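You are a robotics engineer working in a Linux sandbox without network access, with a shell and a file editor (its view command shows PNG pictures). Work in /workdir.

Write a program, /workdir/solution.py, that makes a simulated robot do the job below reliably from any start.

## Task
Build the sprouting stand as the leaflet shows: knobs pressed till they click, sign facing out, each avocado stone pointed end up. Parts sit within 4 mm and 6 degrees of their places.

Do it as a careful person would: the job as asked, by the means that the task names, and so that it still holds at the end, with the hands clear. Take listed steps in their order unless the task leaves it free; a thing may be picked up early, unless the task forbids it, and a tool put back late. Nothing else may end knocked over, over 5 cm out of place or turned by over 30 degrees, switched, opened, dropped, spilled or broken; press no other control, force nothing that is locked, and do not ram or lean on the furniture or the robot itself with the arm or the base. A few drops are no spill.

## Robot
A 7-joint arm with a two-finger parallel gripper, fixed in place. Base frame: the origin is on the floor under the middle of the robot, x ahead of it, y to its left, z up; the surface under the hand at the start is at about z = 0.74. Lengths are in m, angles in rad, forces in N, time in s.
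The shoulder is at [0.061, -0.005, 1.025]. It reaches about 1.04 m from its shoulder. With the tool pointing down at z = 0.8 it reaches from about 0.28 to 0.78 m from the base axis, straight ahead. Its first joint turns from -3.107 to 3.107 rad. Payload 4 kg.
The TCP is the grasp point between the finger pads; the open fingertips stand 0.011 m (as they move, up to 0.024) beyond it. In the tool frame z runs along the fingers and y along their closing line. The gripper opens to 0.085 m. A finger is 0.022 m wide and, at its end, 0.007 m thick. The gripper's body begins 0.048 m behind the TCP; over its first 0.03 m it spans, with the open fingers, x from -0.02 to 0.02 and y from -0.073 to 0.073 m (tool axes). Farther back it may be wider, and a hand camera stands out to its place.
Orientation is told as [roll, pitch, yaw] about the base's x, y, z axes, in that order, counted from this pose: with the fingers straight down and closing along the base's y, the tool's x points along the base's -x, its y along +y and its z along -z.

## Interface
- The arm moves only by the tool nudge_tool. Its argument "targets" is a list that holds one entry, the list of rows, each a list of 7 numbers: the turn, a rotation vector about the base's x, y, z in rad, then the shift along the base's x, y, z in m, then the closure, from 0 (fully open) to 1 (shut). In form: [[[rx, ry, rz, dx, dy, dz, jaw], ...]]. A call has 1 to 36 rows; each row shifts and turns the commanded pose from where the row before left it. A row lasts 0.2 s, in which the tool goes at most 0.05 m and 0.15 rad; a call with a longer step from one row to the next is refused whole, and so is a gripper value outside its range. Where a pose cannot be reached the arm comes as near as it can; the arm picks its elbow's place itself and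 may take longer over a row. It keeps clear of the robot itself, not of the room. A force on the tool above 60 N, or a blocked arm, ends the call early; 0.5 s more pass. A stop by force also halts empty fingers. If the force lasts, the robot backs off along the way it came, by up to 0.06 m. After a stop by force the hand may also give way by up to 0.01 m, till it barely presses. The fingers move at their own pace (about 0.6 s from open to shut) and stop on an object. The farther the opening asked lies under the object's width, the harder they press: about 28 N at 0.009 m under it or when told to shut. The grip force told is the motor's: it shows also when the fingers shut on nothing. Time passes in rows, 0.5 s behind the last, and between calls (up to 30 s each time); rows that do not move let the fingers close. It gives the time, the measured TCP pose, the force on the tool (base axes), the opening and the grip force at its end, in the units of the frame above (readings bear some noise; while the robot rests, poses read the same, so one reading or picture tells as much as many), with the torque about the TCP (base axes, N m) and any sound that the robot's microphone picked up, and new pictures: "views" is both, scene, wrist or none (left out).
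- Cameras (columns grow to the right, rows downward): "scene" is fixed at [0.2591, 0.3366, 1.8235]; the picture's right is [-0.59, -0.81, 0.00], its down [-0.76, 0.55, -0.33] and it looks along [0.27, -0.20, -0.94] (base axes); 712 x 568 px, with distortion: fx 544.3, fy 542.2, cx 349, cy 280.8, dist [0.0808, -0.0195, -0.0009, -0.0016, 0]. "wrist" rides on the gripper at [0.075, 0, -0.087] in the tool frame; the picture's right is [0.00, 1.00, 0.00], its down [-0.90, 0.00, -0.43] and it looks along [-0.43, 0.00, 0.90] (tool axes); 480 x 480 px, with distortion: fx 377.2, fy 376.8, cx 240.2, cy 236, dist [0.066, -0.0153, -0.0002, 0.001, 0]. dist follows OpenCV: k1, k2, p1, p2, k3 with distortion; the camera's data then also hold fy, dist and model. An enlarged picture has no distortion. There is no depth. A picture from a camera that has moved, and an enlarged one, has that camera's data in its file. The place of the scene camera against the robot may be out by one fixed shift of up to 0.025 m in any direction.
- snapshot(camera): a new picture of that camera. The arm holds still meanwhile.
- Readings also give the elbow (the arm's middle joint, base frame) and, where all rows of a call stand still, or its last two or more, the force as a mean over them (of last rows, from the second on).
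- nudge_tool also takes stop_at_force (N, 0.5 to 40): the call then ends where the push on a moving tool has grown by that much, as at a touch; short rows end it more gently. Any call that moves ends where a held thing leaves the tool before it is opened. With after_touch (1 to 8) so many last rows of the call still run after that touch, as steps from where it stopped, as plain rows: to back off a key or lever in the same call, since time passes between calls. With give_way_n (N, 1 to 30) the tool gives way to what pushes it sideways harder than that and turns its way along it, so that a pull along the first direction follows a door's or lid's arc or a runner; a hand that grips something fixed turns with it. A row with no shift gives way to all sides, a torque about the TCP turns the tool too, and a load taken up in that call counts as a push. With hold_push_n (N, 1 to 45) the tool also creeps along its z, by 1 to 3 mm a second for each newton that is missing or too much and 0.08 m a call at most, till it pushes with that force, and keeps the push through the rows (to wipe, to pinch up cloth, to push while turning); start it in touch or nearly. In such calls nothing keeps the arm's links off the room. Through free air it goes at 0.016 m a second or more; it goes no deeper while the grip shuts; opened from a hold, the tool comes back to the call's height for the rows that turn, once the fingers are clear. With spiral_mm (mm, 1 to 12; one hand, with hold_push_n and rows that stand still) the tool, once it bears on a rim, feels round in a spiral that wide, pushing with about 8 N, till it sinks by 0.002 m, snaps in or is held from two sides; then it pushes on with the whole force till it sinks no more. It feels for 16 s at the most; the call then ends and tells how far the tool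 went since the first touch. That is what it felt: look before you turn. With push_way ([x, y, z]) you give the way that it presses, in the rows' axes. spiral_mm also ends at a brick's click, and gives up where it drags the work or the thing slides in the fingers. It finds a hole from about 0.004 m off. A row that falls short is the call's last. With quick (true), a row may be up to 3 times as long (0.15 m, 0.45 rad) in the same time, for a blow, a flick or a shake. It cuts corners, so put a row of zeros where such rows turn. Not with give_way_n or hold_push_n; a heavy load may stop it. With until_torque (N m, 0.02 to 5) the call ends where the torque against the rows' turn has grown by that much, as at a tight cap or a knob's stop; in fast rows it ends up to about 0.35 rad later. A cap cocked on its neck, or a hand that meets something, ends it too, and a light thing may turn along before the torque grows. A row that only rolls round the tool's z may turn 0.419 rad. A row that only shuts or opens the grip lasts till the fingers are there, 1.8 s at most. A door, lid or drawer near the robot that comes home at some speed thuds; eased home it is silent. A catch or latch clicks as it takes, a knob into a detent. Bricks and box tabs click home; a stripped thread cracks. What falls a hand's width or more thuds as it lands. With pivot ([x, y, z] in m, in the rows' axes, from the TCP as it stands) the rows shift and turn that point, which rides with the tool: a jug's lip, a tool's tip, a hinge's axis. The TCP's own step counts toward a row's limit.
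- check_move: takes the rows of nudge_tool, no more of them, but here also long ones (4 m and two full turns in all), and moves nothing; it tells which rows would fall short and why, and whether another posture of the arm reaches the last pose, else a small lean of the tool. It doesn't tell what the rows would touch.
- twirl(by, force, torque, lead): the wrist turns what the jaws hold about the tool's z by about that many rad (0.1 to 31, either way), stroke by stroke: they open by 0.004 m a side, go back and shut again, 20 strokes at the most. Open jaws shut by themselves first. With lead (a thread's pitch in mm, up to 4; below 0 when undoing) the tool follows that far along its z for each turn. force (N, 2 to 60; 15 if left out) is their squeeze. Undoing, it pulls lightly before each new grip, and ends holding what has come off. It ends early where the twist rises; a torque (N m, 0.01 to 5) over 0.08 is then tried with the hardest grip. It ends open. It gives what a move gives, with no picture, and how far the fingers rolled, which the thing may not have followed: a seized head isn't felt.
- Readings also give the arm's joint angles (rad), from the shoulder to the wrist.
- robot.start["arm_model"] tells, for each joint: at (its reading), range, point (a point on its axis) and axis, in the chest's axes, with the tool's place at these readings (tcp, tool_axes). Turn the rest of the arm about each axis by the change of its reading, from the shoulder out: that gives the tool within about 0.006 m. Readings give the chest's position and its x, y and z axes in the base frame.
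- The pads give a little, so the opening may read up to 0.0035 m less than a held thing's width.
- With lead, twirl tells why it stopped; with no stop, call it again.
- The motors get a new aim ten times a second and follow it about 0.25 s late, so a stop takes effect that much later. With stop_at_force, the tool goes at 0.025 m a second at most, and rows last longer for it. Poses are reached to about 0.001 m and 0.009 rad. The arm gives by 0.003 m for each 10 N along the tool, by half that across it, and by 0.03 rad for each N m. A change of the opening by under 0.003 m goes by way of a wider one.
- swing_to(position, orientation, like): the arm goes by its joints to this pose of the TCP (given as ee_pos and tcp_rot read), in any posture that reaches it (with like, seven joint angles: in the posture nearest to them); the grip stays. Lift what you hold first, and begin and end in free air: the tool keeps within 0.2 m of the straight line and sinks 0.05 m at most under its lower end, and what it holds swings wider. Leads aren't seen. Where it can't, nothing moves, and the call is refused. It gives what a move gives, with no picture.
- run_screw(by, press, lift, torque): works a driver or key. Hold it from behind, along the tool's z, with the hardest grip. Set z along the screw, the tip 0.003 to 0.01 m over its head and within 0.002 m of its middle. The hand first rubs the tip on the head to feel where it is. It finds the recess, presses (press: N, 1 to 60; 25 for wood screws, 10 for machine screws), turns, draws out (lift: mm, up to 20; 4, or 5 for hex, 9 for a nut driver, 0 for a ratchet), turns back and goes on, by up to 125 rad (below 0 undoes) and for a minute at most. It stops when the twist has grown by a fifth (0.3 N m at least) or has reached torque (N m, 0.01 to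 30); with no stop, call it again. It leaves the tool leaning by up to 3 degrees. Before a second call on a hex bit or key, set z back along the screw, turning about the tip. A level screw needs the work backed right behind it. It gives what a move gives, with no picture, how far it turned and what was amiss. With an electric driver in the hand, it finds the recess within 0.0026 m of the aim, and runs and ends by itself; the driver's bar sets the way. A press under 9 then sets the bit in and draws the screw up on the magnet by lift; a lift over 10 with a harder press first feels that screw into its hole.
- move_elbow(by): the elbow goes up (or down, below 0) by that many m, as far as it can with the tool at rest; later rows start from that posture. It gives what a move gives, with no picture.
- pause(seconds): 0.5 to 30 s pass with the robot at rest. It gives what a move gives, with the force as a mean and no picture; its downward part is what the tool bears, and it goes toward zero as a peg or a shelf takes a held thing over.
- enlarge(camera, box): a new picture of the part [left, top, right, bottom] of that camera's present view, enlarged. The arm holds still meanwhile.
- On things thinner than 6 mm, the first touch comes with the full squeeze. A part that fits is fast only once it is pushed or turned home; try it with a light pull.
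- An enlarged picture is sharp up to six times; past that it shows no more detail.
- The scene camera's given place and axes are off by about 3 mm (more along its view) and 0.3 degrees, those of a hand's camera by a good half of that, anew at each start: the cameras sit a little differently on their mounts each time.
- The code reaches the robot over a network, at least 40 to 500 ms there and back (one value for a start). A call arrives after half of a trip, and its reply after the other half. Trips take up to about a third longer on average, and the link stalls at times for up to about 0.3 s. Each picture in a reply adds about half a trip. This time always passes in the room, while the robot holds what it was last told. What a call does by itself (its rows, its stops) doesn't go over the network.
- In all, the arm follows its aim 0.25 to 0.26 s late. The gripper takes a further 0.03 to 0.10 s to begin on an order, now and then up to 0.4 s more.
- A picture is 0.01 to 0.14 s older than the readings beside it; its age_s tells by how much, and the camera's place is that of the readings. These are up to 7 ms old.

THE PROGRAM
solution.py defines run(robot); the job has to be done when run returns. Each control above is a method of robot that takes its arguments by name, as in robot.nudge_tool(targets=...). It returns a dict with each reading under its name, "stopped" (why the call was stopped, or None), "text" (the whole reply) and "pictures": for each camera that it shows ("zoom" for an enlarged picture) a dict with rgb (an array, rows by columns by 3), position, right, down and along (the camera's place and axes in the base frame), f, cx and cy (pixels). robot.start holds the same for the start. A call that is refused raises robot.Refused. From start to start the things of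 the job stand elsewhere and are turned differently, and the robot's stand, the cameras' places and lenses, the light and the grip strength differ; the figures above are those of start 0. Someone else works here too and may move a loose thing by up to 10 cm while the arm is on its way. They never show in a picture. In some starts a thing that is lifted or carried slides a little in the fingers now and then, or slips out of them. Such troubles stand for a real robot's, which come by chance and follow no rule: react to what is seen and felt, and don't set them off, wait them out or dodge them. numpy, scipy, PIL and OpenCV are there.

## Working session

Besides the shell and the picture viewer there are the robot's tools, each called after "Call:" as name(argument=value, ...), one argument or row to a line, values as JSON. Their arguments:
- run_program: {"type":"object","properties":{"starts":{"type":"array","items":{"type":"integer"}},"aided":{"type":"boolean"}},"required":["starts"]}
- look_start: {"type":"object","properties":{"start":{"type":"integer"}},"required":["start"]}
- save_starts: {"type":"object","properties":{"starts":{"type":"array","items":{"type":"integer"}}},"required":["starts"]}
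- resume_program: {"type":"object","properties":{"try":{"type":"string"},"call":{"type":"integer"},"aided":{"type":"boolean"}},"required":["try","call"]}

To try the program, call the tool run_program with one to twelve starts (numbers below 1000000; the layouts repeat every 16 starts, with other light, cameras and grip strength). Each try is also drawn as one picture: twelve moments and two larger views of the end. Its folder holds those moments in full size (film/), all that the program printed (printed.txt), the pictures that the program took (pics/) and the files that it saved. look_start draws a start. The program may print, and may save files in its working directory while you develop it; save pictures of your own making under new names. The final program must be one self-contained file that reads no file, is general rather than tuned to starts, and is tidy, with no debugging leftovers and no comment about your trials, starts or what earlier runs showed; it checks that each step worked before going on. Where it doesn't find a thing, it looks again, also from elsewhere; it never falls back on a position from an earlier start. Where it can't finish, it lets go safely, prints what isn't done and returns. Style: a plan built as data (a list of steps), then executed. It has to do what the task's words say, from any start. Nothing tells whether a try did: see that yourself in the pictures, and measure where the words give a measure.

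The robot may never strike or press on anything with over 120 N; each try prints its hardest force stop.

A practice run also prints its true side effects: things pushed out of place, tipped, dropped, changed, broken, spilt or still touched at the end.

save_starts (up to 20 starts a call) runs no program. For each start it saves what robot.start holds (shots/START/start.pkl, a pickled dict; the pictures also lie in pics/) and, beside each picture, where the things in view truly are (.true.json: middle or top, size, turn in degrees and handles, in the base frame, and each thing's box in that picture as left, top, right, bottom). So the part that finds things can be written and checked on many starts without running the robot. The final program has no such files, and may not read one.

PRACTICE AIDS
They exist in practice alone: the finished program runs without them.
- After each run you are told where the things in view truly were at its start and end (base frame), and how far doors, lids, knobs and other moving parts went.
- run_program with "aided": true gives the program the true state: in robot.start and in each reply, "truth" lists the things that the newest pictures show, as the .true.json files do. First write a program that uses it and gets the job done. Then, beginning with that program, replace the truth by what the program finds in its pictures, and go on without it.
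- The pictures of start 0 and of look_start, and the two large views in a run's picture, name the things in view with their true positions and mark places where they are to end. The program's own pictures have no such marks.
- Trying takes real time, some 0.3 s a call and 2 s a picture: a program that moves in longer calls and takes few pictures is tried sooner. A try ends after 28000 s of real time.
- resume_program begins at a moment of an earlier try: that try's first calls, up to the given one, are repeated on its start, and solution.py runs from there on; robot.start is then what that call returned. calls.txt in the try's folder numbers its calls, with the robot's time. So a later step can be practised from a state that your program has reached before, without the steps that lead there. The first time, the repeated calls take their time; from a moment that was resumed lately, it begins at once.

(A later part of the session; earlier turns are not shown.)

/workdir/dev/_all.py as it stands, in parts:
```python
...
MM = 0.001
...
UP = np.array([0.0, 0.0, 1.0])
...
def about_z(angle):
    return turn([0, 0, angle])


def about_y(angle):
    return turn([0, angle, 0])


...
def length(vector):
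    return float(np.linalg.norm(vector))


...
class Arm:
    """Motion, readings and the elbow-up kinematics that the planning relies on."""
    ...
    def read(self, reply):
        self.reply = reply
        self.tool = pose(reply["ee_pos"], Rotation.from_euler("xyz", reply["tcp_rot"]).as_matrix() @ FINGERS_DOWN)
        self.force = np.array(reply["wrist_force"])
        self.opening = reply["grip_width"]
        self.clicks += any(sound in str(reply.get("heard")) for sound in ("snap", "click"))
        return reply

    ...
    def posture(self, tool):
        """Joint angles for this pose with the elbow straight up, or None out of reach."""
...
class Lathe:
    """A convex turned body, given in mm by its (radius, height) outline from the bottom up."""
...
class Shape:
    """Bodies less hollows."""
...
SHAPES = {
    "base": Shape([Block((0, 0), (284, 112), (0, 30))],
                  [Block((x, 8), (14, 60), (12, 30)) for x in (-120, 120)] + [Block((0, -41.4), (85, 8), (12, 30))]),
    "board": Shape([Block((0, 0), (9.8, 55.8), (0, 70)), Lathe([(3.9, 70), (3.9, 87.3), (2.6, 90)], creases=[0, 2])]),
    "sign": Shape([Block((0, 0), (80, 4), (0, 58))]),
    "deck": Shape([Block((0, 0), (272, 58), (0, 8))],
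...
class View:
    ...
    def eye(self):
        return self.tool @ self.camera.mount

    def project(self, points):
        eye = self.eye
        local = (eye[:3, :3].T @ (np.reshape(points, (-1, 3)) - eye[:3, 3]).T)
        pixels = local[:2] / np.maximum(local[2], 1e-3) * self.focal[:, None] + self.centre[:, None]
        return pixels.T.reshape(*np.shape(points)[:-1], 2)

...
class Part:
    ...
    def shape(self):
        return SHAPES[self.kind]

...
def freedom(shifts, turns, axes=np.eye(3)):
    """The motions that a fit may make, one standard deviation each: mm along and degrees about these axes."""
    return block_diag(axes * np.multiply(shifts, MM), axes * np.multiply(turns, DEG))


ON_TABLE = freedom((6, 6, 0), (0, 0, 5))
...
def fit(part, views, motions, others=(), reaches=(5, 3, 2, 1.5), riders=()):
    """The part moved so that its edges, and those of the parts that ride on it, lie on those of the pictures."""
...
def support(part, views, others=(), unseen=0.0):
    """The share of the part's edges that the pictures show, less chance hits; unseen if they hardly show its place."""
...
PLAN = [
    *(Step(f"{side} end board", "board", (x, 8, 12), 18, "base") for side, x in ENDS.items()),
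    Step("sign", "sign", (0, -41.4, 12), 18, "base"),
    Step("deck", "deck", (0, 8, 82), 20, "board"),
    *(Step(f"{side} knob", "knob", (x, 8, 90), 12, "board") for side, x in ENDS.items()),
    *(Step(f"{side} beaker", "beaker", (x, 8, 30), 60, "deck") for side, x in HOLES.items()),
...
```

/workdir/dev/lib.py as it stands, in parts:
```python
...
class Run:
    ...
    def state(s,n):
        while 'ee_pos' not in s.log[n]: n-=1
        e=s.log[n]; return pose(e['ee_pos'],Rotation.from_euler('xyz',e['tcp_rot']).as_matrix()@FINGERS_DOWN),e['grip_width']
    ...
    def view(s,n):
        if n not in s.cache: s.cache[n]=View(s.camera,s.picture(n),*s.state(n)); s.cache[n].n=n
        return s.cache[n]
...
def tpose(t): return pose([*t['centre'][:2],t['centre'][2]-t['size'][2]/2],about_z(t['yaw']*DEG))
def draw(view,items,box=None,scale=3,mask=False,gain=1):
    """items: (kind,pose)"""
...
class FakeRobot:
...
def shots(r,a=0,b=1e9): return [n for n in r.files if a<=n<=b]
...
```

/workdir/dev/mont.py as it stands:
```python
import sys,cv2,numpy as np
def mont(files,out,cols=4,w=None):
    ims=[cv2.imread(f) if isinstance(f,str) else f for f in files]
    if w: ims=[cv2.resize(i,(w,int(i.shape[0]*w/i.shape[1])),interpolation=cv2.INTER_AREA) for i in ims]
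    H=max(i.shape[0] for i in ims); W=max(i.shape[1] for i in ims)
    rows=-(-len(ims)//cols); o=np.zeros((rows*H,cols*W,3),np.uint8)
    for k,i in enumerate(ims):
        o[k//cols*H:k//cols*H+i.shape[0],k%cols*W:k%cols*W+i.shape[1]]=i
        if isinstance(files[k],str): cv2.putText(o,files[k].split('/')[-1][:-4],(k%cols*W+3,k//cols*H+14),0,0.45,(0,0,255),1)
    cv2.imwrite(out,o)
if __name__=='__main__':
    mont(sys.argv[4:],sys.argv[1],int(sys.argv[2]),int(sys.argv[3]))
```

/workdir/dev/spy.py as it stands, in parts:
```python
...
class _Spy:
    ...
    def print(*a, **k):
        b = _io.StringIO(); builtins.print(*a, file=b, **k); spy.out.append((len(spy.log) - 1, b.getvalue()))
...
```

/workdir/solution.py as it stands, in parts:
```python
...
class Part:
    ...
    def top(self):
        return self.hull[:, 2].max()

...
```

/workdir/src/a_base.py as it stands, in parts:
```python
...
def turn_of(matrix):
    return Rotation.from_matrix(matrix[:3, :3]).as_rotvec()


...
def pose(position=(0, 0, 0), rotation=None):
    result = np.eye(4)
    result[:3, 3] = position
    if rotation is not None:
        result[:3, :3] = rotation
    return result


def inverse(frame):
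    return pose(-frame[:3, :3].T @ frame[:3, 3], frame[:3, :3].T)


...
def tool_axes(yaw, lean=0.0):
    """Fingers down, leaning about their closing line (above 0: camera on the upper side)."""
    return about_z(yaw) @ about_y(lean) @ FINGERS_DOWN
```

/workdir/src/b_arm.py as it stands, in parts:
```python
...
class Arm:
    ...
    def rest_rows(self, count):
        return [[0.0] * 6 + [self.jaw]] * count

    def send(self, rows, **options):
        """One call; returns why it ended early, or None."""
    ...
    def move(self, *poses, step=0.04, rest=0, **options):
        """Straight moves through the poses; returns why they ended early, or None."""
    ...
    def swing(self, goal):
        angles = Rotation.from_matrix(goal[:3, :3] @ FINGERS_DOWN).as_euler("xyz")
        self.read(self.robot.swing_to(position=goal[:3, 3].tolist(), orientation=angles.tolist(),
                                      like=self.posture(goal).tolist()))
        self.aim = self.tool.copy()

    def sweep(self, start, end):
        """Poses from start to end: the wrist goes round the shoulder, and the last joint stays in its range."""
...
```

View /workdir/start0/pics/000_scene.png

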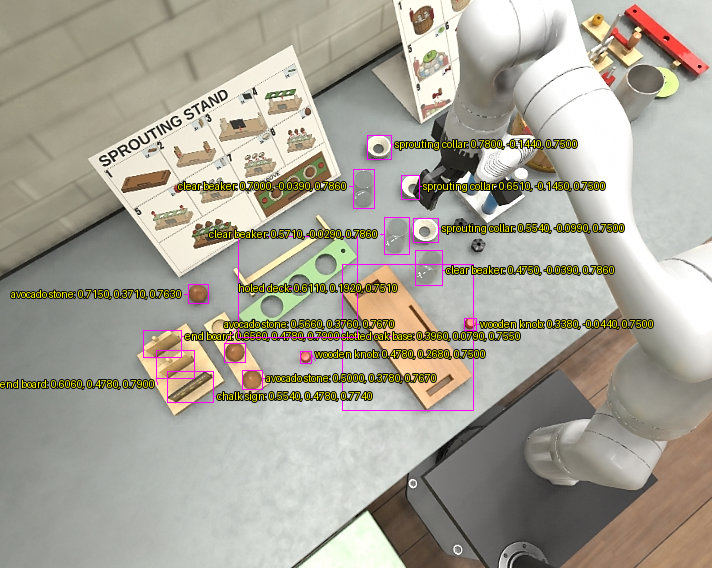

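```bash
cd /workdir; cat dev/t17.py dev/t15.py; for d in runs/014* runs/015*; do echo $d $(stat -c %y $d/pics/$(ls $d/pics | head -1) | cut -c12-19) $(stat -c %y $d | cut -c12-19) $(ls $d/pics/*.png | wc -l); done; ls runs/015_start43; df -h /workdir | tail -1; nproc; free -m
```

```text
from lib import *
GOOD=['014_start28','014_start29']+['015_start%d'%s for s in (35,37,39,41,43)]
D=[];H=[]
for pat in GOOD:
    r=Run(pat)
    for note in r.notes:
        if note[0]=='relocate' and note[3].startswith('beaker'):
            n=note[1]; b=restore(r,n,'relocate'); v=r.view(n); p=min(b.world.of('beaker'),key=lambda p:length(p.middle-v.tool[:3,3]))
            t=nearest_truth(r,n,p)
            if length(t['centre']-p.middle)<.005 and v.tool[2,3]<.92: D.append((v,p,t))
print(len(D))
def model(ro,ri,rb,zb,rs):
    B=[Lathe([(rb,0),(rs,4.4),(rs,92)],creases=[])]
    for rr,z in((ro,92),(ri,92),(rb,zb)):
        if rr: B.append(Lathe([(rr,z-.01),(rr,z)],creases=[1]))
    return Shape(B,clear=True)
E=np.array([(p.middle-t['centre'])@v.tool[:3,:3]*1e3 for v,p,t in D]); print('prior',E.mean(0),np.sqrt((E**2).mean(0)),np.abs(E).max(0))
def test(*m,fr=ON_TABLE,reach=(8,5,3,2,1.5)):
    SHAPES['beaker']=model(*m); S=[];E=[]
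    for v,p,t in D:
        f=fit(p,[v],fr,(),reach); S.append(support(f,[v])); E.append((f.middle-t['centre'])@v.tool[:3,:3]*1e3)
    E=np.array(E)[:,:2]; print(m,'support %.2f min %.2f'%(np.mean(S),np.min(S)),E.mean(0),np.sqrt((E**2).mean(0)),np.abs(E).max(0))
for m in [(21.7,19.55,21,2,21.7),(21.7,19.55,21,3,21.7),(21.7,19.55,21.4,4,21.7),(21.7,19.55,19.5,2,21.7),(21.7,19.55,20,0,21.7),(21.7,19.55,21,0,21.7),(21.7,19.55,21.7,0,21.7),(21.7,19.55,21.7,2,21.7),(0,19.55,21,2,21.7),(21.7,19.55,21,2,22)]: test(*m)
from lib import *
from multiprocessing import Pool
GOOD=['014_start28','014_start29']+['015_start%d'%s for s in (35,37,38,39,41,42,43)]
def tcentre(p): # truth gives the middle of the bounding box
    return p.middle
def job(pat):
    cv2.setNumThreads(1); r=Run(pat); rows=[]; lastins=-1
    for note in r.notes:
        if note[0]=='insert': fresh=True
        if note[0]=='set_down': fresh=False
        if note[0]!='measure_load' or not fresh: continue
        fresh=False; n=note[1]; b=restore(r,n,'measure_load'); v=r.view(n); ld=b.pilot.load
        p=Part(ld.kind,v.tool@ld.place); t=nearest_truth(r,n,p)
        if t is None or length(t['centre']-p.middle)>.02: continue
        h=b.eyes.measure_load(v)[0]; c=v.tool[:3,1]; A=np.c_[np.cross(c,way_out(v.tool)),c,way_out(v.tool)]
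        ye=lambda q:wrap(2*(heading(q.place)-t['yaw']*DEG))/2/DEG if not q.shape.round else 0
        rows.append((ld.kind,pat[-2:],n,*((p.middle-t['centre'])@A*1e3),ye(p),*((h.middle-t['centre'])@A*1e3),ye(h),t['tilt']))
        r.cache.clear()
    return rows
if __name__=='__main__':
    with Pool(2) as P: R=sum(P.map(job,GOOD),[])
    for k in GRIPS:
        a=np.array([x[3:] for x in R if x[0]==k]); print(k,len(a),'prior med',np.median(a[:,:4],0),'rms',np.sqrt((a[:,:4]**2).mean(0)),'| meas med',np.median(a[:,4:8],0),'rms',np.sqrt((a[:,4:8]**2).mean(0)))
    for x in R:
        if max(np.abs(x[3:-1]))>2: print(x[:3],np.array(x[3:7]).round(1),np.array(x[7:]).round(1))
runs/014_start28 00:00:00 21:29:45 91
runs/014_start29 00:00:00 21:35:03 113
runs/014_start31 00:00:00 21:20:05 183
runs/014_start32 00:00:00 21:28:17 92
runs/015_start33 00:00:00 22:25:34 18
runs/015_start34 00:00:00 22:24:36 18
runs/015_start35 00:00:00 22:47:36 127
runs/015_start36 00:00:00 23:38:44 194
runs/015_start37 00:00:00 01:22:02 349
runs/015_start38 00:00:00 22:49:48 97
runs/015_start39 00:00:00 23:00:32 179
runs/015_start40 00:00:00 23:09:44 124
runs/015_start41 00:00:00 22:57:47 156
runs/015_start42 00:00:00 22:51:17 112
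runs/015_start43 00:00:00 22:44:36 102
runs/015_start44 00:00:00 22:27:43 22
calls.txt
film
film.png
log.pkl
out.txt
pics
printed.txt
solution.py
/dev/vda        252G  2.5G   79G   4% /
2
               total        used        free      shared  buff/cache   available
Mem:            3987         343        3498          13         367        3643
Swap:              0           0           0
```

```bash
cd /workdir/dev; export OMP_NUM_THREADS=1 OPENBLAS_NUM_THREADS=1; cp -r ../src ../src_015; python - <<'E'
s=open('t17.py').read()
s=s[:s.index('def model')]+'''
def test(name,shape,fr=ON_TABLE,reach=(8,5,3,2,1.5)):
    SHAPES['beaker']=shape; S=[];E=[]
    for v,p,t in D:
        f=fit(p,[v],fr,(),reach); S.append(support(f,[v])); E.append((f.middle-t['centre'])@v.tool[:3,:3]*1e3)
    E=np.array(E)[:,:2]; print(name,'support %.2f min %.2f'%(np.mean(S),np.min(S)),E.mean(0),np.sqrt((E**2).mean(0)),np.abs(E).max(0))
test('old',SHAPES['beaker'])
test('ring',Shape([Lathe([(20.5,0),(21.7,3),(21.7,92)],creases=[1,2]),Lathe([(19.55,91.9),(19.55,92)],creases=[1])],clear=True))
test('ring22',Shape([Lathe([(20.5,0),(21.8,3),(21.8,92)],creases=[1,2]),Lathe([(19.55,91.9),(19.55,92)],creases=[1])],clear=True))
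test('wall',Shape([Lathe([(20.5,0),(21.7,3),(21.7,92)],creases=[1,2]),Lathe([(19.55,4),(19.55,92)],creases=[1])],clear=True))
test('ring tight',Shape([Lathe([(20.5,0),(21.7,3),(21.7,92)],creases=[1,2]),Lathe([(19.55,91.9),(19.55,92)],creases=[1])],clear=True),freedom((2,2,0),(0,0,1)),(5,3,2,1.5))
'''
open('t17b.py','w').write(s)
E
time python t17b.py
```

```text
25
old support 0.25 min 0.16 [0.77 0.27] [1.27 0.58] [3.11 1.43]
ring support 0.30 min 0.10 [0.52 0.2 ] [0.93 0.5 ] [2.74 0.96]
ring22 support 0.31 min 0.09 [0.44 0.19] [0.95 0.5 ] [2.81 1.06]
wall support 0.29 min 0.13 [0.5  0.23] [0.96 0.57] [2.7  1.64]
ring tight support 0.27 min 0.07 [0.32 0.37] [1.29 0.78] [3.17 2.53]
real	0m5.542s
user	0m5.446s
sys	0m0.248s
```

```bash
cd /workdir/dev; export OMP_NUM_THREADS=1 OPENBLAS_NUM_THREADS=1; python - <<'E'
s=open('t17b.py').read()
s=s[:s.index("test('old'")]+'''
SHAPES['beaker']=Shape([Lathe([(20.5,0),(21.8,3),(21.8,92)],creases=[1,2]),Lathe([(19.55,91.9),(19.55,92)],creases=[1])],clear=True)
R=[]
for v,p,t in D:
    f=fit(p,[v],ON_TABLE,(),(8,5,3,2,1.5)); R.append((support(f,[v]),v,f,(f.middle-t['centre'])@v.tool[:3,:3]*1e3))
R.sort(key=lambda r:r[0]); print([ (round(r[0],2),r[3][:2].round(1).tolist()) for r in R])
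cv2.imwrite('o.png',np.vstack([np.hstack([draw(v,[('beaker',f.place)],scale=2.4) for s,v,f,e in R[:3]]),np.hstack([draw(v,[('beaker',f.place)],scale=2.4) for s,v,f,e in R[-3:]])]))
'''
open('t17c.py','w').write(s)
E
rm -f o.png; python t17c.py
```

```text
25
[(np.float64(0.09), [-0.8, 0.8]), (np.float64(0.15), [-1.1, 0.0]), (np.float64(0.2), [-1.0, 0.5]), (np.float64(0.2), [2.8, 0.4]), (np.float64(0.3), [0.3, 0.8]), (np.float64(0.3), [0.9, 0.1]), (np.float64(0.31), [1.0, 0.3]), (np.float64(0.31), [-0.4, -0.0]), (np.float64(0.31), [1.0, -0.7]), (np.float64(0.32), [0.4, 1.1]), (np.float64(0.33), [0.3, 0.5]), (np.float64(0.33), [-1.0, 0.6]), (np.float64(0.33), [0.9, 0.1]), (np.float64(0.34), [0.5, 0.0]), (np.float64(0.34), [-0.1, -0.2]), (np.float64(0.35), [1.1, -0.7]), (np.float64(0.35), [0.1, -0.3]), (np.float64(0.35), [0.7, 0.3]), (np.float64(0.36), [0.8, 0.2]), (np.float64(0.36), [1.3, -0.2]), (np.float64(0.36), [0.7, -0.0]), (np.float64(0.37), [0.6, 0.8]), (np.float64(0.38), [0.5, 0.5]), (np.float64(0.38), [0.8, 0.5]), (np.float64(0.38), [0.7, -0.7])]
```

View /workdir/dev/o.png

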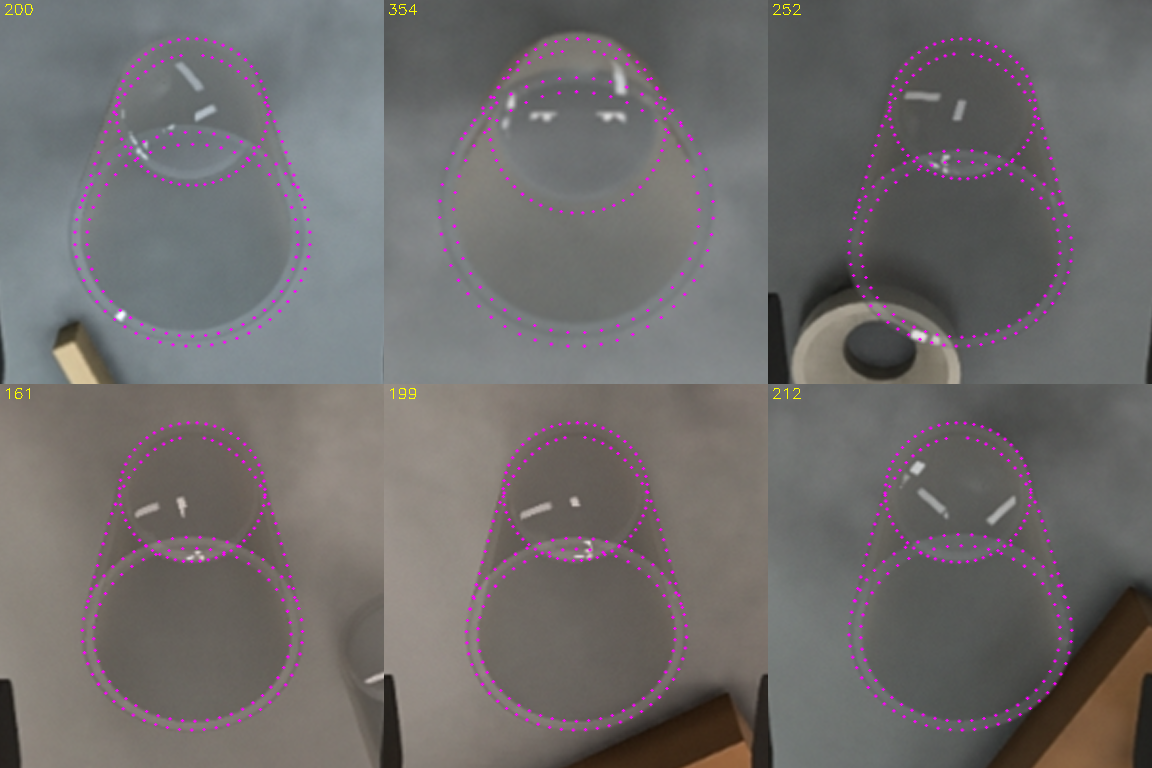

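```bash
cd /workdir/dev; export OMP_NUM_THREADS=1 OPENBLAS_NUM_THREADS=1; cat > q5.py <<'E'
from lib import *
import re
for d in sorted(glob.glob('/workdir/runs/01[45]*')):
    if not os.path.exists(d+'/log.pkl'): continue
    r=Run(d.split('/')[-1]); a=Arm(FakeRobot(r.log[0])); Q=[];D=[];oor=[]
    for n,e in enumerate(r.log):
        if 'joint angles' in e:
            q=np.array(e['joint angles']); p=a.posture(r.state(n)[0]); Q.append(q)
            if p is not None: D.append(np.abs(q-p))
            if 'out of reach' in e['text']: oor.append(n)
    Q=np.array(Q); print(d[-7:],'min',Q.min(0)[[2,4,5,6]],'max',Q.max(0)[[2,4,5,6]],'dev',np.max(D,0)[[2,4,5,6]],oor[:8])
    if oor and d[-2:] in('39','36'):
        n=oor[0]; print([l for l in r.log[n]['text'].split('\n') if 'reach' in l], r.log[n]['stopped'], r.log[n-1]['joint angles'] if 'joint angles' in r.log[n-1] else '', r.log[n]['joint angles'])
E
python q5.py
```

```text
start28 min [-0.98 -0.57  0.53 -2.5 ] max [0.19 1.23 1.98 2.33] dev [0.98 0.91 0.17 0.65] []
start29 min [-1.51 -0.76  0.02 -2.52] max [0.66 1.09 2.   2.26] dev [1.51 2.01 0.58 1.76] []
start32 min [-1.59 -0.46  0.67 -2.65] max [0.32 1.18 1.93 2.49] dev [1.59 1.21 0.25 1.3 ] []
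start35 min [-1.15 -1.13 -0.01 -2.7 ] max [1.52 1.05 1.98 2.4 ] dev [1.52 1.25 0.58 1.25] []
start36 min [-1.55 -1.42 -2.06 -3.06] max [2.59 2.63 1.92 2.46] dev [2.59 2.82 3.94 3.1 ] [352, 377, 378, 402, 427, 452, 477, 478]
['out of reach, approached as far as the arm can: row 30 (row 30: joint 6, 7 at its end (1 is at the shoulder); short by 0.015 m and 0.122 rad)'] None [0.325, 0.623, 1.522, 1.698, 2.379, -0.962, 0.281] [-0.361, 0.618, 1.138, 1.283, 2.628, -2.056, -3.058]
start37 min [-2.77 -1.9  -2.06 -3.06] max [2.59 2.66 2.06 3.01] dev [2.77 4.13 3.22 4.05] [377, 445, 535, 602, 627, 659, 745, 790]
start38 min [-1.69 -1.55  0.45 -2.52] max [2.57 1.09 1.98 3.04] dev [2.57 2.14 1.07 1.8 ] []
start39 min [-2.44 -2.73 -1.73 -2.7 ] max [1.88 1.61 2.05 3.06] dev [2.44 3.6  3.27 3.56] [648]
['out of reach, approached as far as the arm can: row 9 (row 9: joint 7 at its end (1 is at the shoulder); short by 0.014 m and 0.105 rad)'] None [0.143, 0.733, 0.131, 1.068, -2.602, -0.71, 2.236] [-0.197, 1.161, -1.965, 0.641, -1.478, -1.705, 3.058]
start40 min [-1.54 -1.41  0.16 -2.22] max [1.74 1.43 2.01 2.19] dev [1.74 2.39 0.6  1.96] []
start41 min [-0.79 -1.59  0.3  -2.56] max [2.73 1.   2.05 3.03] dev [2.73 1.58 1.13 1.46] []
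start42 min [-1.58 -1.2   0.22 -2.41] max [0.55 1.46 1.86 2.63] dev [1.58 2.49 0.69 2.16] []
start43 min [-1.25 -0.84  0.41 -1.8 ] max [0.71 1.33 2.01 2.21] dev [1.25 1.51 0.51 1.46] []
```

```bash
cd /workdir/dev; export OMP_NUM_THREADS=1 OPENBLAS_NUM_THREADS=1; cat > q6.py <<'E'
from lib import *
for d in sorted(glob.glob('/workdir/runs/01[45]*')):
    if not os.path.exists(d+'/log.pkl'): continue
    r=Run(d.split('/')[-1]); a=Arm(FakeRobot(r.log[0])); D=[]
    for n,e in enumerate(r.log):
        if 'joint angles' in e:
            p=a.posture(r.state(n)[0])
            if p is None: continue
            el=a.shoulder+about_z(p[0])@about_y(p[1])@UP*a.upper_arm
            D.append((n,length(el-e['elbow']),el[2]-e['elbow'][2],e['elbow'][2],p[5],e['joint angles'][5]))
    D=np.array(D); print(d[-7:],'dist pct50/90/max',np.percentile(D[:,1],[50,90,100]),'drop',np.percentile(D[:,2],[50,90,100]),'minz %.2f'%D[:,3].min(),'at',int(D[D[:,2].argmax(),0]), 'q6min',D[:,4:].min(0))
r=Run('015_start41')
for n,e in enumerate(r.log):
    if n%12==0 and 'joint angles' in e: print(n,np.array(e['joint angles']),np.array(e['elbow']))
E
python q6.py
```

```text
start28 dist pct50/90/max [0.08 0.11 0.14] drop [0.01 0.03 0.06] minz 1.12 at 89 q6min [0.47 0.53]
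start29 dist pct50/90/max [0.03 0.08 0.28] drop [0.   0.02 0.12] minz 1.16 at 25 q6min [0.55 0.02]
start32 dist pct50/90/max [0.06 0.12 0.36] drop [0.01 0.05 0.23] minz 1.13 at 29 q6min [0.66 0.67]
start35 dist pct50/90/max [0.05 0.12 0.28] drop [0.01 0.03 0.13] minz 1.13 at 37 q6min [ 0.46 -0.01]
start36 dist pct50/90/max [0.12 0.41 0.47] drop [0.03 0.19 0.25] minz 1.00 at 282 q6min [ 0.44 -2.06]
start37 dist pct50/90/max [0.12 0.31 0.49] drop [0.04 0.18 0.39] minz 0.92 at 427 q6min [ 0.43 -2.06]
start38 dist pct50/90/max [0.08 0.3  0.45] drop [0.03 0.16 0.22] minz 1.04 at 45 q6min [0.39 0.45]
start39 dist pct50/90/max [0.06 0.21 0.45] drop [0.01 0.08 0.31] minz 0.96 at 44 q6min [ 0.34 -1.73]
start40 dist pct50/90/max [0.06 0.17 0.32] drop [0.01 0.07 0.24] minz 0.97 at 247 q6min [0.25 0.16]
start41 dist pct50/90/max [0.04 0.11 0.46] drop [0.   0.03 0.19] minz 1.13 at 542 q6min [0.29 0.3 ]
start42 dist pct50/90/max [0.04 0.12 0.27] drop [0.   0.03 0.12] minz 1.11 at 44 q6min [0.47 0.22]
start43 dist pct50/90/max [0.04 0.11 0.29] drop [0.   0.02 0.14] minz 1.14 at 24 q6min [0.46 0.41]
0 [ 0.41  0.48 -0.27  1.36  0.13  1.32  2.46] [0.24 0.07 1.4 ]
12 [ 0.76  0.52 -0.64  1.34  0.5   0.81 -0.34] [0.21 0.14 1.39]
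24 [ 0.8   1.05  0.5   0.78  0.05  2.05 -2.47] [0.32 0.26 1.23]
36 [ 0.14  0.47  0.27  1.71 -0.73  0.78 -1.79] [0.25 0.02 1.4 ]
48 [ 0.6   1.17 -0.78  0.62  0.85  1.4   2.22] [0.38 0.21 1.19]
60 [ 0.23  0.52 -0.24  2.12 -0.01  0.69 -0.59] [0.26 0.04 1.39]
72 [ 0.58  1.2  -0.73  0.72  0.98  1.18  2.13] [0.39 0.21 1.18]
96 [ 0.71  1.14 -0.24  0.67  0.21  1.35 -0.76] [0.35 0.24 1.2 ]
132 [ 0.    0.83  0.24  1.44 -0.22  0.89 -1.79] [ 0.37 -0.    1.3 ]
156 [-0.44  0.14 -0.26  1.98  0.04  1.02  1.21] [ 0.11 -0.03  1.44]
180 [-0.48  0.46 -0.27  1.77  0.19  1.16  0.13] [ 0.22 -0.09  1.4 ]
192 [-0.79  0.61 -0.47  2.09  0.31  0.65 -0.67] [ 0.22 -0.18  1.37]
204 [-0.1   0.73 -0.4   1.52  0.11  0.97 -1.46] [ 0.33 -0.04  1.34]
216 [-0.32  0.98 -0.13  1.01  0.11  1.17 -1.62] [ 0.39 -0.12  1.26]
228 [ 0.44 -0.3  -0.23  2.17 -0.2   0.68  0.23] [-0.05 -0.06  1.42]
240 [-0.07  0.46 -0.16  1.36  0.12  0.74 -0.08] [ 0.25 -0.02  1.4 ]
264 [ 0.66  0.37  0.42  1.87 -0.2   0.94 -1.33] [0.19 0.09 1.42]
276 [ 0.39  0.34  0.53  2.21 -0.29  0.65 -1.22] [0.2  0.05 1.42]
288 [ 0.72  0.24  0.33  2.05 -0.11  0.88 -1.25] [0.14 0.06 1.43]
300 [-0.4   0.38 -0.12  2.28  0.09  0.57 -0.05] [ 0.2  -0.06  1.41]
324 [ 0.39  0.41  0.06  1.91 -0.03  0.82 -1.5 ] [0.22 0.06 1.41]
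336 [ 0.1   0.69  0.24  1.96 -0.31  0.53 -1.74] [0.33 0.02 1.35]
348 [ 0.44  0.32 -0.    2.1   0.    0.72 -1.38] [0.19 0.05 1.42]
360 [-0.33  1.04 -0.32  0.25 -0.09  1.45  0.74] [ 0.4  -0.12  1.24]
372 [ 1.02  0.64  0.14  1.81 -0.13  0.7  -1.86] [0.2  0.21 1.36]
384 [ 0.38  0.39  0.04  1.89 -0.02  0.86 -0.73] [0.21 0.05 1.41]
396 [ 0.62  0.84  0.09  1.34 -0.08  0.97 -1.04] [0.32 0.18 1.31]
408 [ 0.71  0.28  0.33  2.08 -0.12  0.8  -1.76] [0.15 0.07 1.43]
420 [ 0.65  1.24  0.19  0.62 -0.18  0.95 -0.02] [0.38 0.24 1.16]
444 [ 0.3  -0.12  0.82  2.13 -0.64  1.16 -1.31] [ 0.02 -0.02  1.44]
480 [1.15 0.82 0.58 1.14 0.1  1.69 0.91] [0.19 0.28 1.31]
516 [ 0.22  0.31  1.3   2.21 -0.92  1.54  2.57] [0.19 0.02 1.42]
540 [ 2.32  0.98  2.58  2.2  -1.08  1.78  1.46] [-0.16  0.27  1.26]
552 [ 0.45  1.03  1.84  1.39 -1.49  1.48  0.8 ] [0.39 0.15 1.24]
```

```bash
cd /workdir; cat src/a_base.py src/b_arm.py > solution.py; cat >> solution.py <<'E'

def run(robot):
    np.set_printoptions(precision=3,suppress=True,linewidth=170)
    arm=Arm(robot)
    def show(tag):
        q=arm.posture(arm.tool); top=arm.shoulder+about_z(q[0])@about_y(q[1])@UP*arm.upper_arm
        print(tag,'t%.1f'%arm.reply['clock'],np.array(arm.reply['joint angles']),'off %.3f drop %.3f'%(length(top-arm.reply['elbow']),top[2]-arm.reply['elbow'][2]),'miss',(arm.tool-arm.aim)[:3,3]*1e3,turn_of(arm.tool@inverse(arm.aim))); return top[2]-arm.reply['elbow'][2]
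    arm.swing(pose([.5,0,1.05],tool_axes(np.pi-2.3,.2))); show('swing')
    for goal,by in ((pose([.55,0.1,1.05],tool_axes(np.pi+2.3,.2)),0.3),(pose([.4,0.1,1.0],tool_axes(np.pi-2.3,.3)),None),(pose([.62,0.,1.0],tool_axes(np.pi+2.3,0.1)),0.1)):
        print(arm.move(*arm.sweep(arm.aim,goal),rest=2)); d=show('moved')
        try:
            r=arm.read(robot.move_elbow(by=by or d)); show('elbow'); print([l for l in r['text'].split('\n') if 'elbow' in l.lower()])
        except robot.Refused as e: print('refused',e)
        arm.send(arm.rest_rows(2)); show('rest')
E
```

```text
(no output)
```

Call:
run_program(
  starts=[0],
)

```text
start 0: the program ran to its end; ended at 38 s after 13 calls; force stops 0; side effects: none; picture: runs/016_start0/film.png
truly, at the start (base frame, m): slotted oak base middle [0.396, 0.079, 0.755], turned -1.0 degrees; end board middle [0.606, 0.478, 0.79], turned 0.0 degrees; end board middle [0.656, 0.478, 0.79], turned 0.0 degrees; chalk sign middle [0.554, 0.478, 0.774], turned -90.0 degrees; holed deck middle [0.611, 0.192, 0.751], turned -86.0 degrees; clear beaker middle [0.475, -0.039, 0.786], turned -83.0 degrees; sprouting collar middle [0.554, -0.099, 0.75], turned -90.0 degrees; avocado stone middle [0.5, 0.378, 0.767], turned -92.0 degrees; clear beaker middle [0.571, -0.029, 0.786], turned -94.0 degrees; sprouting collar middle [0.651, -0.145, 0.75], turned -63.0 degrees; avocado stone middle [0.566, 0.376, 0.767], turned -92.0 degrees; clear beaker middle [0.7, -0.039, 0.786], turned 88.0 degrees; sprouting collar middle [0.78, -0.144, 0.75], turned 32.0 degrees; avocado stone middle [0.715, 0.371, 0.763], turned -7.0 degrees; wooden knob middle [0.338, -0.044, 0.75], turned -61.0 degrees; wooden knob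 middle [0.478, 0.268, 0.75], turned -72.0 degrees
truly, at the end (base frame, m): slotted oak base middle [0.396, 0.079, 0.755], turned -1.0 degrees; end board middle [0.606, 0.478, 0.79], turned 0.0 degrees; end board middle [0.656, 0.478, 0.79], turned 0.0 degrees; chalk sign middle [0.554, 0.478, 0.774], turned -90.0 degrees; holed deck middle [0.611, 0.192, 0.751], turned -86.0 degrees; clear beaker middle [0.475, -0.039, 0.786], turned -83.0 degrees; sprouting collar middle [0.554, -0.099, 0.75], turned -90.0 degrees; avocado stone middle [0.5, 0.378, 0.767], turned -92.0 degrees; clear beaker middle [0.571, -0.029, 0.786], turned -94.0 degrees; sprouting collar middle [0.651, -0.145, 0.75], turned -63.0 degrees; avocado stone middle [0.566, 0.376, 0.767], turned -92.0 degrees; clear beaker middle [0.7, -0.039, 0.786], turned 88.0 degrees; sprouting collar middle [0.78, -0.144, 0.75], turned 32.0 degrees; avocado stone middle [0.715, 0.371, 0.763], turned -7.0 degrees; wooden knob middle [0.338, -0.044, 0.75], turned -61.0 degrees; wooden knob middle [0.478, 0.268, 0.75], turned -72.0 degrees
swing t2.2 [ 0.113  0.428  0.037  1.318  0.119  1.546 -2.393] off 0.003 drop -0.001 miss [0. 0. 0.] [0. 0. 0.]
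None
moved t11.6 [-0.368  0.763 -1.093  1.089  0.468  1.662  1.747] off 0.148 drop 0.048 miss [-0.5 -0.2 -0.2] [-0.003  0.002  0.001]
elbow t13.8 [-0.098  0.585 -0.387  1.101  0.037  1.588  2.058] off 0.050 drop 0.007 miss [-0.6 -0.1  0.2] [-0.003  0.002  0.001]
['elbow: [0.2882, -0.0294, 1.3769]']
rest t14.8 [-0.098  0.585 -0.389  1.101  0.038  1.588  2.058] off 0.047 drop 0.007 miss [-0.5 -0.2 -0.1] [-0.003  0.002  0.001]
None
moved t24.3 [ 0.962  0.422  0.819  1.644 -0.112  1.435 -2.426] off 0.095 drop 0.011 miss [ 0.5 -0.8  0. ] [-0.003 -0.004  0.001]
elbow t25.6 [ 0.838  0.387  0.627  1.639 -0.047  1.428 -2.508] off 0.069 drop 0.006 miss [ 0.7 -0.9  0.2] [-0.003 -0.004  0.001]
['elbow: [0.1716, 0.1172, 1.4131]']
rest t26.6 [ 0.84   0.387  0.628  1.639 -0.047  1.428 -2.508] off 0.069 drop 0.006 miss [ 0.6 -0.8  0.1] [-0.003 -0.004  0.001]
None
moved t36.0 [-0.265  0.75  -0.518  0.99   0.264  1.532  2.143] off 0.067 drop 0.014 miss [-0.1 -1.2 -1.1] [-0.002  0.002  0.002]
elbow t37.1 [-0.216  0.733 -0.4    0.991  0.185  1.524  2.19 ] off 0.054 drop 0.008 miss [-0.1 -0.8 -1. ] [-0.003  0.003  0.001]
['elbow: [0.3315, -0.0671, 1.3403]']
rest t38.1 [-0.218  0.733 -0.401  0.991  0.187  1.524  2.19 ] off 0.054 drop 0.008 miss [-0.1 -1.1 -1.1] [-0.003  0.003  0.001]
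```

```bash
cd /workdir/dev; export OMP_NUM_THREADS=1 OPENBLAS_NUM_THREADS=1; cat > t18.py <<'E'
from lib import *
def changes(self, earlier, table):
    corners = np.mgrid[-0.1:0.11:0.2, -0.1:0.11:0.2, 0:1].reshape(3, -1).T + [*self.eye[:2, 3], table]
    warp = cv2.getPerspectiveTransform(*(np.float32(view.project(corners)) for view in (earlier, self)))
    old = cv2.warpPerspective(earlier.logs, warp, self.free.shape[::-1], borderMode=cv2.BORDER_REPLICATE)
    new, old = (cv2.GaussianBlur(logs, (0, 0), 1.2) for logs in (self.logs, old))
    new = new - cv2.medianBlur(np.clip((new-old)*200+128,0,255).astype(np.uint8),61).astype(np.float32)/200+128/200 if 0 else new - np.median((new - old)[self.free], axis=0)
    near = np.ones((3, 3))
    return np.maximum(new - cv2.dilate(old, near), cv2.erode(old, near) - new).max(axis=2)*self.free
for pat in sys.argv[1:]:
    r=Run(pat); S=[x[1] for x in r.notes if x[0]=='survey']; print(pat,S,[(n,t.strip()[:70]) for n,t in r.out if not t.startswith((' ','work','pick','ins','exam','surv','rev','free','look_o','set_d','press'))][:4])
    A=shots(r)[:11]; B=shots(r,S[1])[:11]
    rows=[]
    for i in (1,2,7,8,9):
        a,b=r.view(A[i]),r.view(B[i]); g=changes(b,a,.74)
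        m=np.zeros((480,480,3),np.uint8); m[g>.015]=(90,90,90); m[g>.03]=(0,200,255); m[g>.08]=(255,255,255)
        rows.append(cv2.resize(np.vstack([b.rgb[...,::-1].clip(0,255).astype(np.uint8),m]),None,fx=.62,fy=.62,interpolation=cv2.INTER_AREA))
    yield_=np.hstack(rows); cv2.imwrite('o_%s.png'%pat[-2:],yield_)
E
rm -f o_*.png; python t18.py 015_start40 015_start42 015_start37 015_start39; python -c "
import cv2,numpy as np
cv2.imwrite('o.png',np.vstack([cv2.imread('o_%d.png'%n) for n in (40,42)]))"
```

```text
015_start40 [23, 220, 299, 324, 348, 372] [(218, 'middle collar: the part left the fingers'), (297, 'sign: found no way to take hold of it'), (322, 'sign: found no way to take hold of it'), (346, 'sign: found no way to take hold of it')]
015_start42 [34, 172, 207, 289, 324] [(163, 'right knob: the base is not where it was'), (205, 'sign: found no way to take hold of it'), (279, 'right knob: the base is not where it was'), (322, 'sign: found no way to take hold of it')]
015_start37 [37, 306, 379, 447, 537, 604, 629, 661, 747, 792, 875] [(304, 'middle stone: the stone is not in its seat'), (377, 'middle stone: a move ended early (out of reach)'), (445, 'sign: a move ended early (out of reach)'), (535, 'sign: a move ended early (out of reach)')]
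015_start39 [37, 197, 250, 603, 650, 682] [(195, 'right knob: the fingers did not get hold of the knob'), (248, 'sign: found no way to take hold of it'), (601, 'sign: a sign is nowhere to be seen'), (648, 'sign: a move ended early (out of reach)')]
```

View /workdir/dev/o.png

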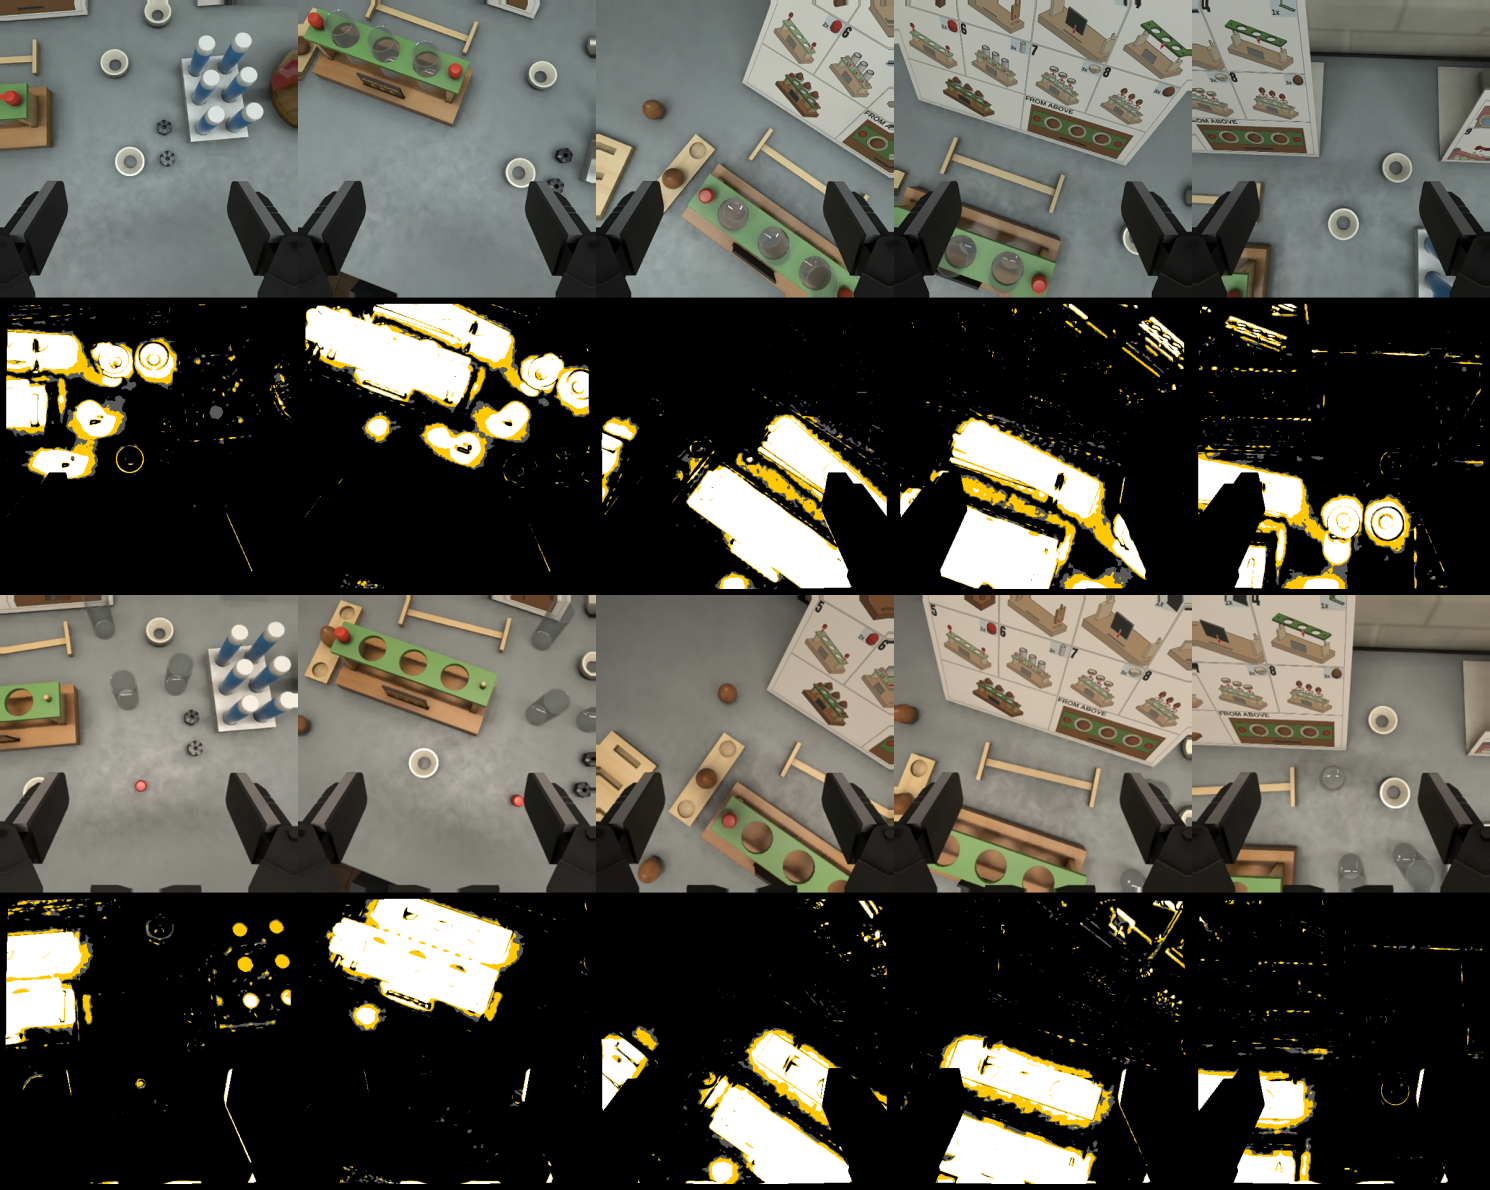

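```bash
cd /workdir/dev; export OMP_NUM_THREADS=1 OPENBLAS_NUM_THREADS=1; cat > q7.py <<'E'
from lib import *
for d in sorted(glob.glob('/workdir/runs/'+sys.argv[1])):
    if not os.path.exists(d+'/log.pkl'): continue
    r=Run(d.split('/')[-1]); T=[t for e in r.log for t in e.get('truth') or []]
    if not T: continue
    B=tpose([t for t in T if t['name'].endswith('base')][-1]); o=''
    for st in PLAN:
        seat=Part(st.kind,B@pose(np.array(st.seat)*MM)); c=[t for t in T if t['name'].endswith(st.kind) and length(seat.middle-t['centre'])<.012]
        o+=' '+st.kind[:2]+(('%+.0f%+.0f'%tuple((B[:3,:3].T@(c[-1]['centre']-seat.middle))[:2]*1e3)) if c else '    ')
    print(d[-2:],o)
E
python q7.py '01[45]*'; python - <<'E'
from lib import *
r=Run('015_start43'); print(r.log[-3].get('truth') or [e['truth'] for e in r.log if e.get('truth')][-1][:3])
E
```

```text
28  bo+0+0 bo-0+0 si+0+0 de-0-1 kn+0+0 kn-1-1 be-1-1 be-1-0 be-1-1 co-1-1 co-0+1 co-1-2 st-1-1 st-0-0 st-1-2
29  bo+0+0 bo-0+1 si+1+0 de-0+1 kn+0+0 kn-0+1 be-1+2 be-1+0 be-1+1 co-0+1 co-1+1 co-0+1 st-0+1 st-1+0 st-0+1
32  bo-0+1 bo-0+0 si     de     kn     kn     be     be     be     co     co     co     st     st     st    
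35  bo+0-2 bo-0-0 si-0+0 de+1-0 kn+0-2 kn-0-0 be-0+0 be+1-2 be+1+1 co-1+1 co+1-2 co+0+2 st-1+1 st+1-2 st+0+2
36  bo-1+1 bo+1-0 si+0-0 de+3+2 kn     kn     be     be     be     co     co     co     st     st     st    
37  bo+1-1 bo+1-1 si+1-0 de+1-1 kn+1-1 kn+1-1 be+2-1 be-1-2 be-1-1 co+2-2 co+0-2 co-1-1 st+1-1 st     st    
38  bo+0+2 bo+1+0 si     de     kn     kn     be     be     be     co     co     co     st     st     st    
39  bo-0-0 bo-0-1 si-0+0 de-0-1 kn-0-0 kn-0-1 be-0-2 be-0-0 be-1-3 co-1-2 co-1-0 co-1-2 st-1-2 st-1-0 st-1-2
40  bo-0-0 bo-0+0 si-0+0 de-0-0 kn-0-0 kn-0+0 be-0-1 be+1-0 be-0+0 co     co     co     st     st     st    
41  bo-0+0 bo-1-1 si+1+0 de-1-0 kn-0+0 kn+0-1 be-1-0 be-1+1 be-2+1 co-0+0 co+0+1 co-2+1 st-0+0 st+0+1 st-2+1
42  bo-0-1 bo+0+1 si+1+0 de+0+0 kn-0-1 kn     be     be     be     co     co     co     st     st     st    
43  bo-1-0 bo+0+1 si-1+2 de+0+1 kn+0+0 kn+0+1 be+2+1 be-1+2 be+1+3 co+2-0 co-0+1 co+1+2 st+2-0 st-0+1 st+1+2
[{'name': 'slotted oak base', 'centre': [0.429, 0.196, 0.755], 'size': [0.284, 0.112, 0.03], 'yaw': -16.0, 'tilt': 0, 'foot_top_z': [0.74, 0.77]}, {'name': 'end board', 'centre': [0.315, 0.237, 0.797], 'size': [0.01, 0.056, 0.09], 'yaw': -16.0, 'tilt': 0, 'foot_top_z': [0.752, 0.842]}, {'name': 'end board', 'centre': [0.547, 0.172, 0.797], 'size': [0.01, 0.056, 0.09], 'yaw': -16.0, 'tilt': 0, 'foot_top_z': [0.752, 0.842]}, {'name': 'chalk sign', 'centre': [0.417, 0.158, 0.781], 'size': [0.08, 0.004, 0.058], 'yaw': -16.0, 'tilt': 0, 'foot_top_z': [0.752, 0.81]}, {'name': 'holed deck', 'centre': [0.432, 0.205, 0.826], 'size': [0.272, 0.058, 0.008], 'yaw': 164.0, 'tilt': 0, 'foot_top_z': [0.822, 0.83]}, {'name': 'clear beaker', 'centre': [0.502, 0.186, 0.816], 'size': [0.044, 0.044, 0.092], 'yaw': 58.0, 'tilt':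 0, 'foot_top_z': [0.77, 0.862]}, {'name': 'sprouting collar', 'centre': [0.362, 0.225, 0.864], 'size': [0.054, 0.054, 0.02], 'yaw': -38.0, 'tilt': 0, 'foot_top_z': [0.854, 0.874]}, {'name': 'avocado stone', 'centre': [0.433, 0.203, 0.881], 'size': [0.038, 0.038, 0.046], 'yaw': 162.0, 'tilt': 4, 'foot_top_z': [0.856, 0.906]}, {'name': 'clear beaker', 'centre': [0.433, 0.204, 0.816], 'size': [0.044, 0.044, 0.092], 'yaw': 53.0, 'tilt': 0, 'foot_top_z': [0.77, 0.862]}, {'name': 'sprouting collar', 'centre': [0.502, 0.185, 0.864], 'size': [0.054, 0.054, 0.02], 'yaw': -135.0, 'tilt': 0, 'foot_top_z': [0.854, 0.874]}, {'name': 'avocado stone', 'centre': [0.362, 0.225, 0.881], 'size': [0.038, 0.038, 0.046], 'yaw': -18.0, 'tilt': 4, 'foot_top_z': [0.856, 0.906]}, {'name': 'clear beaker', 'centre': [0.362, 0.226, 0.816], 'size': [0.044, 0.044, 0.092], 'yaw': 131.0, 'tilt': 0, 'foot_top_z': [0.77, 0.862]}, {'name': 'sprouting collar', 'centre': [0.433, 0.203, 0.864], 'size': [0.054, 0.054, 0.02], 'yaw': 17.0, 'tilt': 0, 'foot_top_z': [0.854, 0.874]}, {'name': 'avocado stone', 'centre': [0.502, 0.185, 0.881], 'size': [0.038, 0.038, 0.046], 'yaw': -2.0, 'tilt': 1, 'foot_top_z': [0.858, 0.905]}, {'name': 'wooden knob', 'centre': [0.547, 0.172, 0.841], 'size': [0.022, 0.022, 0.021], 'yaw': -84.0, 'tilt': 0, 'foot_top_z': [0.83, 0.851]}, {'name': 'wooden knob', 'centre': [0.316, 0.237, 0.841], 'size': [0.022, 0.022, 0.021], 'yaw': -115.0, 'tilt': 0, 'foot_top_z': [0.83, 0.851]}]
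```

```bash
cd /workdir/dev; export OMP_NUM_THREADS=1 OPENBLAS_NUM_THREADS=1; cat > q8.py <<'E'
from lib import *
from collections import defaultdict
S=defaultdict(list)
for d in sorted(glob.glob('/workdir/runs/'+sys.argv[1])):
    if not os.path.exists(d+'/log.pkl'): continue
    r=Run(d.split('/')[-1]); N=[x for x in r.notes if x[0] in('insert','inspect','free_hand','work_on')]
    for a,b in zip(N,N[1:]):
        if a[0]=='insert':
            kind=a[2]['load'][0]; P=[(e['kw']['stop_at_force'],e['ee_pos'][2]*1e3,bool(e['stopped']),e.get('heard')) for e in r.log[a[1]:b[1]] if e['kw'].get('stop_at_force') and 'ee_pos' in e]
            P=[p for i,p in enumerate(P) if i]
            S[kind].append(d[-2:]+':'+','.join(f"{p[0]}{'' if p[2] else '-'}{'*' if p[3] and 'snap' in str(p[3]) else ''}"+(f"({p[1]-P[-1][1]:.0f})" if p is not P[-1] else '') for p in P))
for k,v in S.items():
    from collections import Counter
    c=Counter(x[3:] for x in v); print(k,[(a,n) for a,n in c.items() if n>1],[x for x in v if c[x[3:]]==1])
E
python q8.py '01[45]*'
```

```text
board [('6', 21)] ['28:6(16),12-', '29:6(16),12(16),6-(23),6', '32:6(2),12(2),6-(6),6(1),12(1),6-(7),6(2),12(2),6-(7),6(0),12(0),6-(7),6(1),12(1),6-(8),6(2),12', '32:6(16),12(16),6-(23),6(16),12(16),6-(22),6(16),12(15),6-(24),6(15),12-']
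sign [('6', 6)] ['28:6(19),12(17),6-(21),6', '29:6(17),12', '39:6(17),12(16),6-(21),6', '42:6(-0),12', '43:6(18),12(17),6-(24),6']
deck [('6', 9)] ['36:6(12),12']
knob [('6*', 16), ('', 2)] ['29:6(12),12-*']
beaker [('6', 23)] ['39:6-', '41:']
collar [('6', 22)] ['40:']
stone [('3', 31)] []
```

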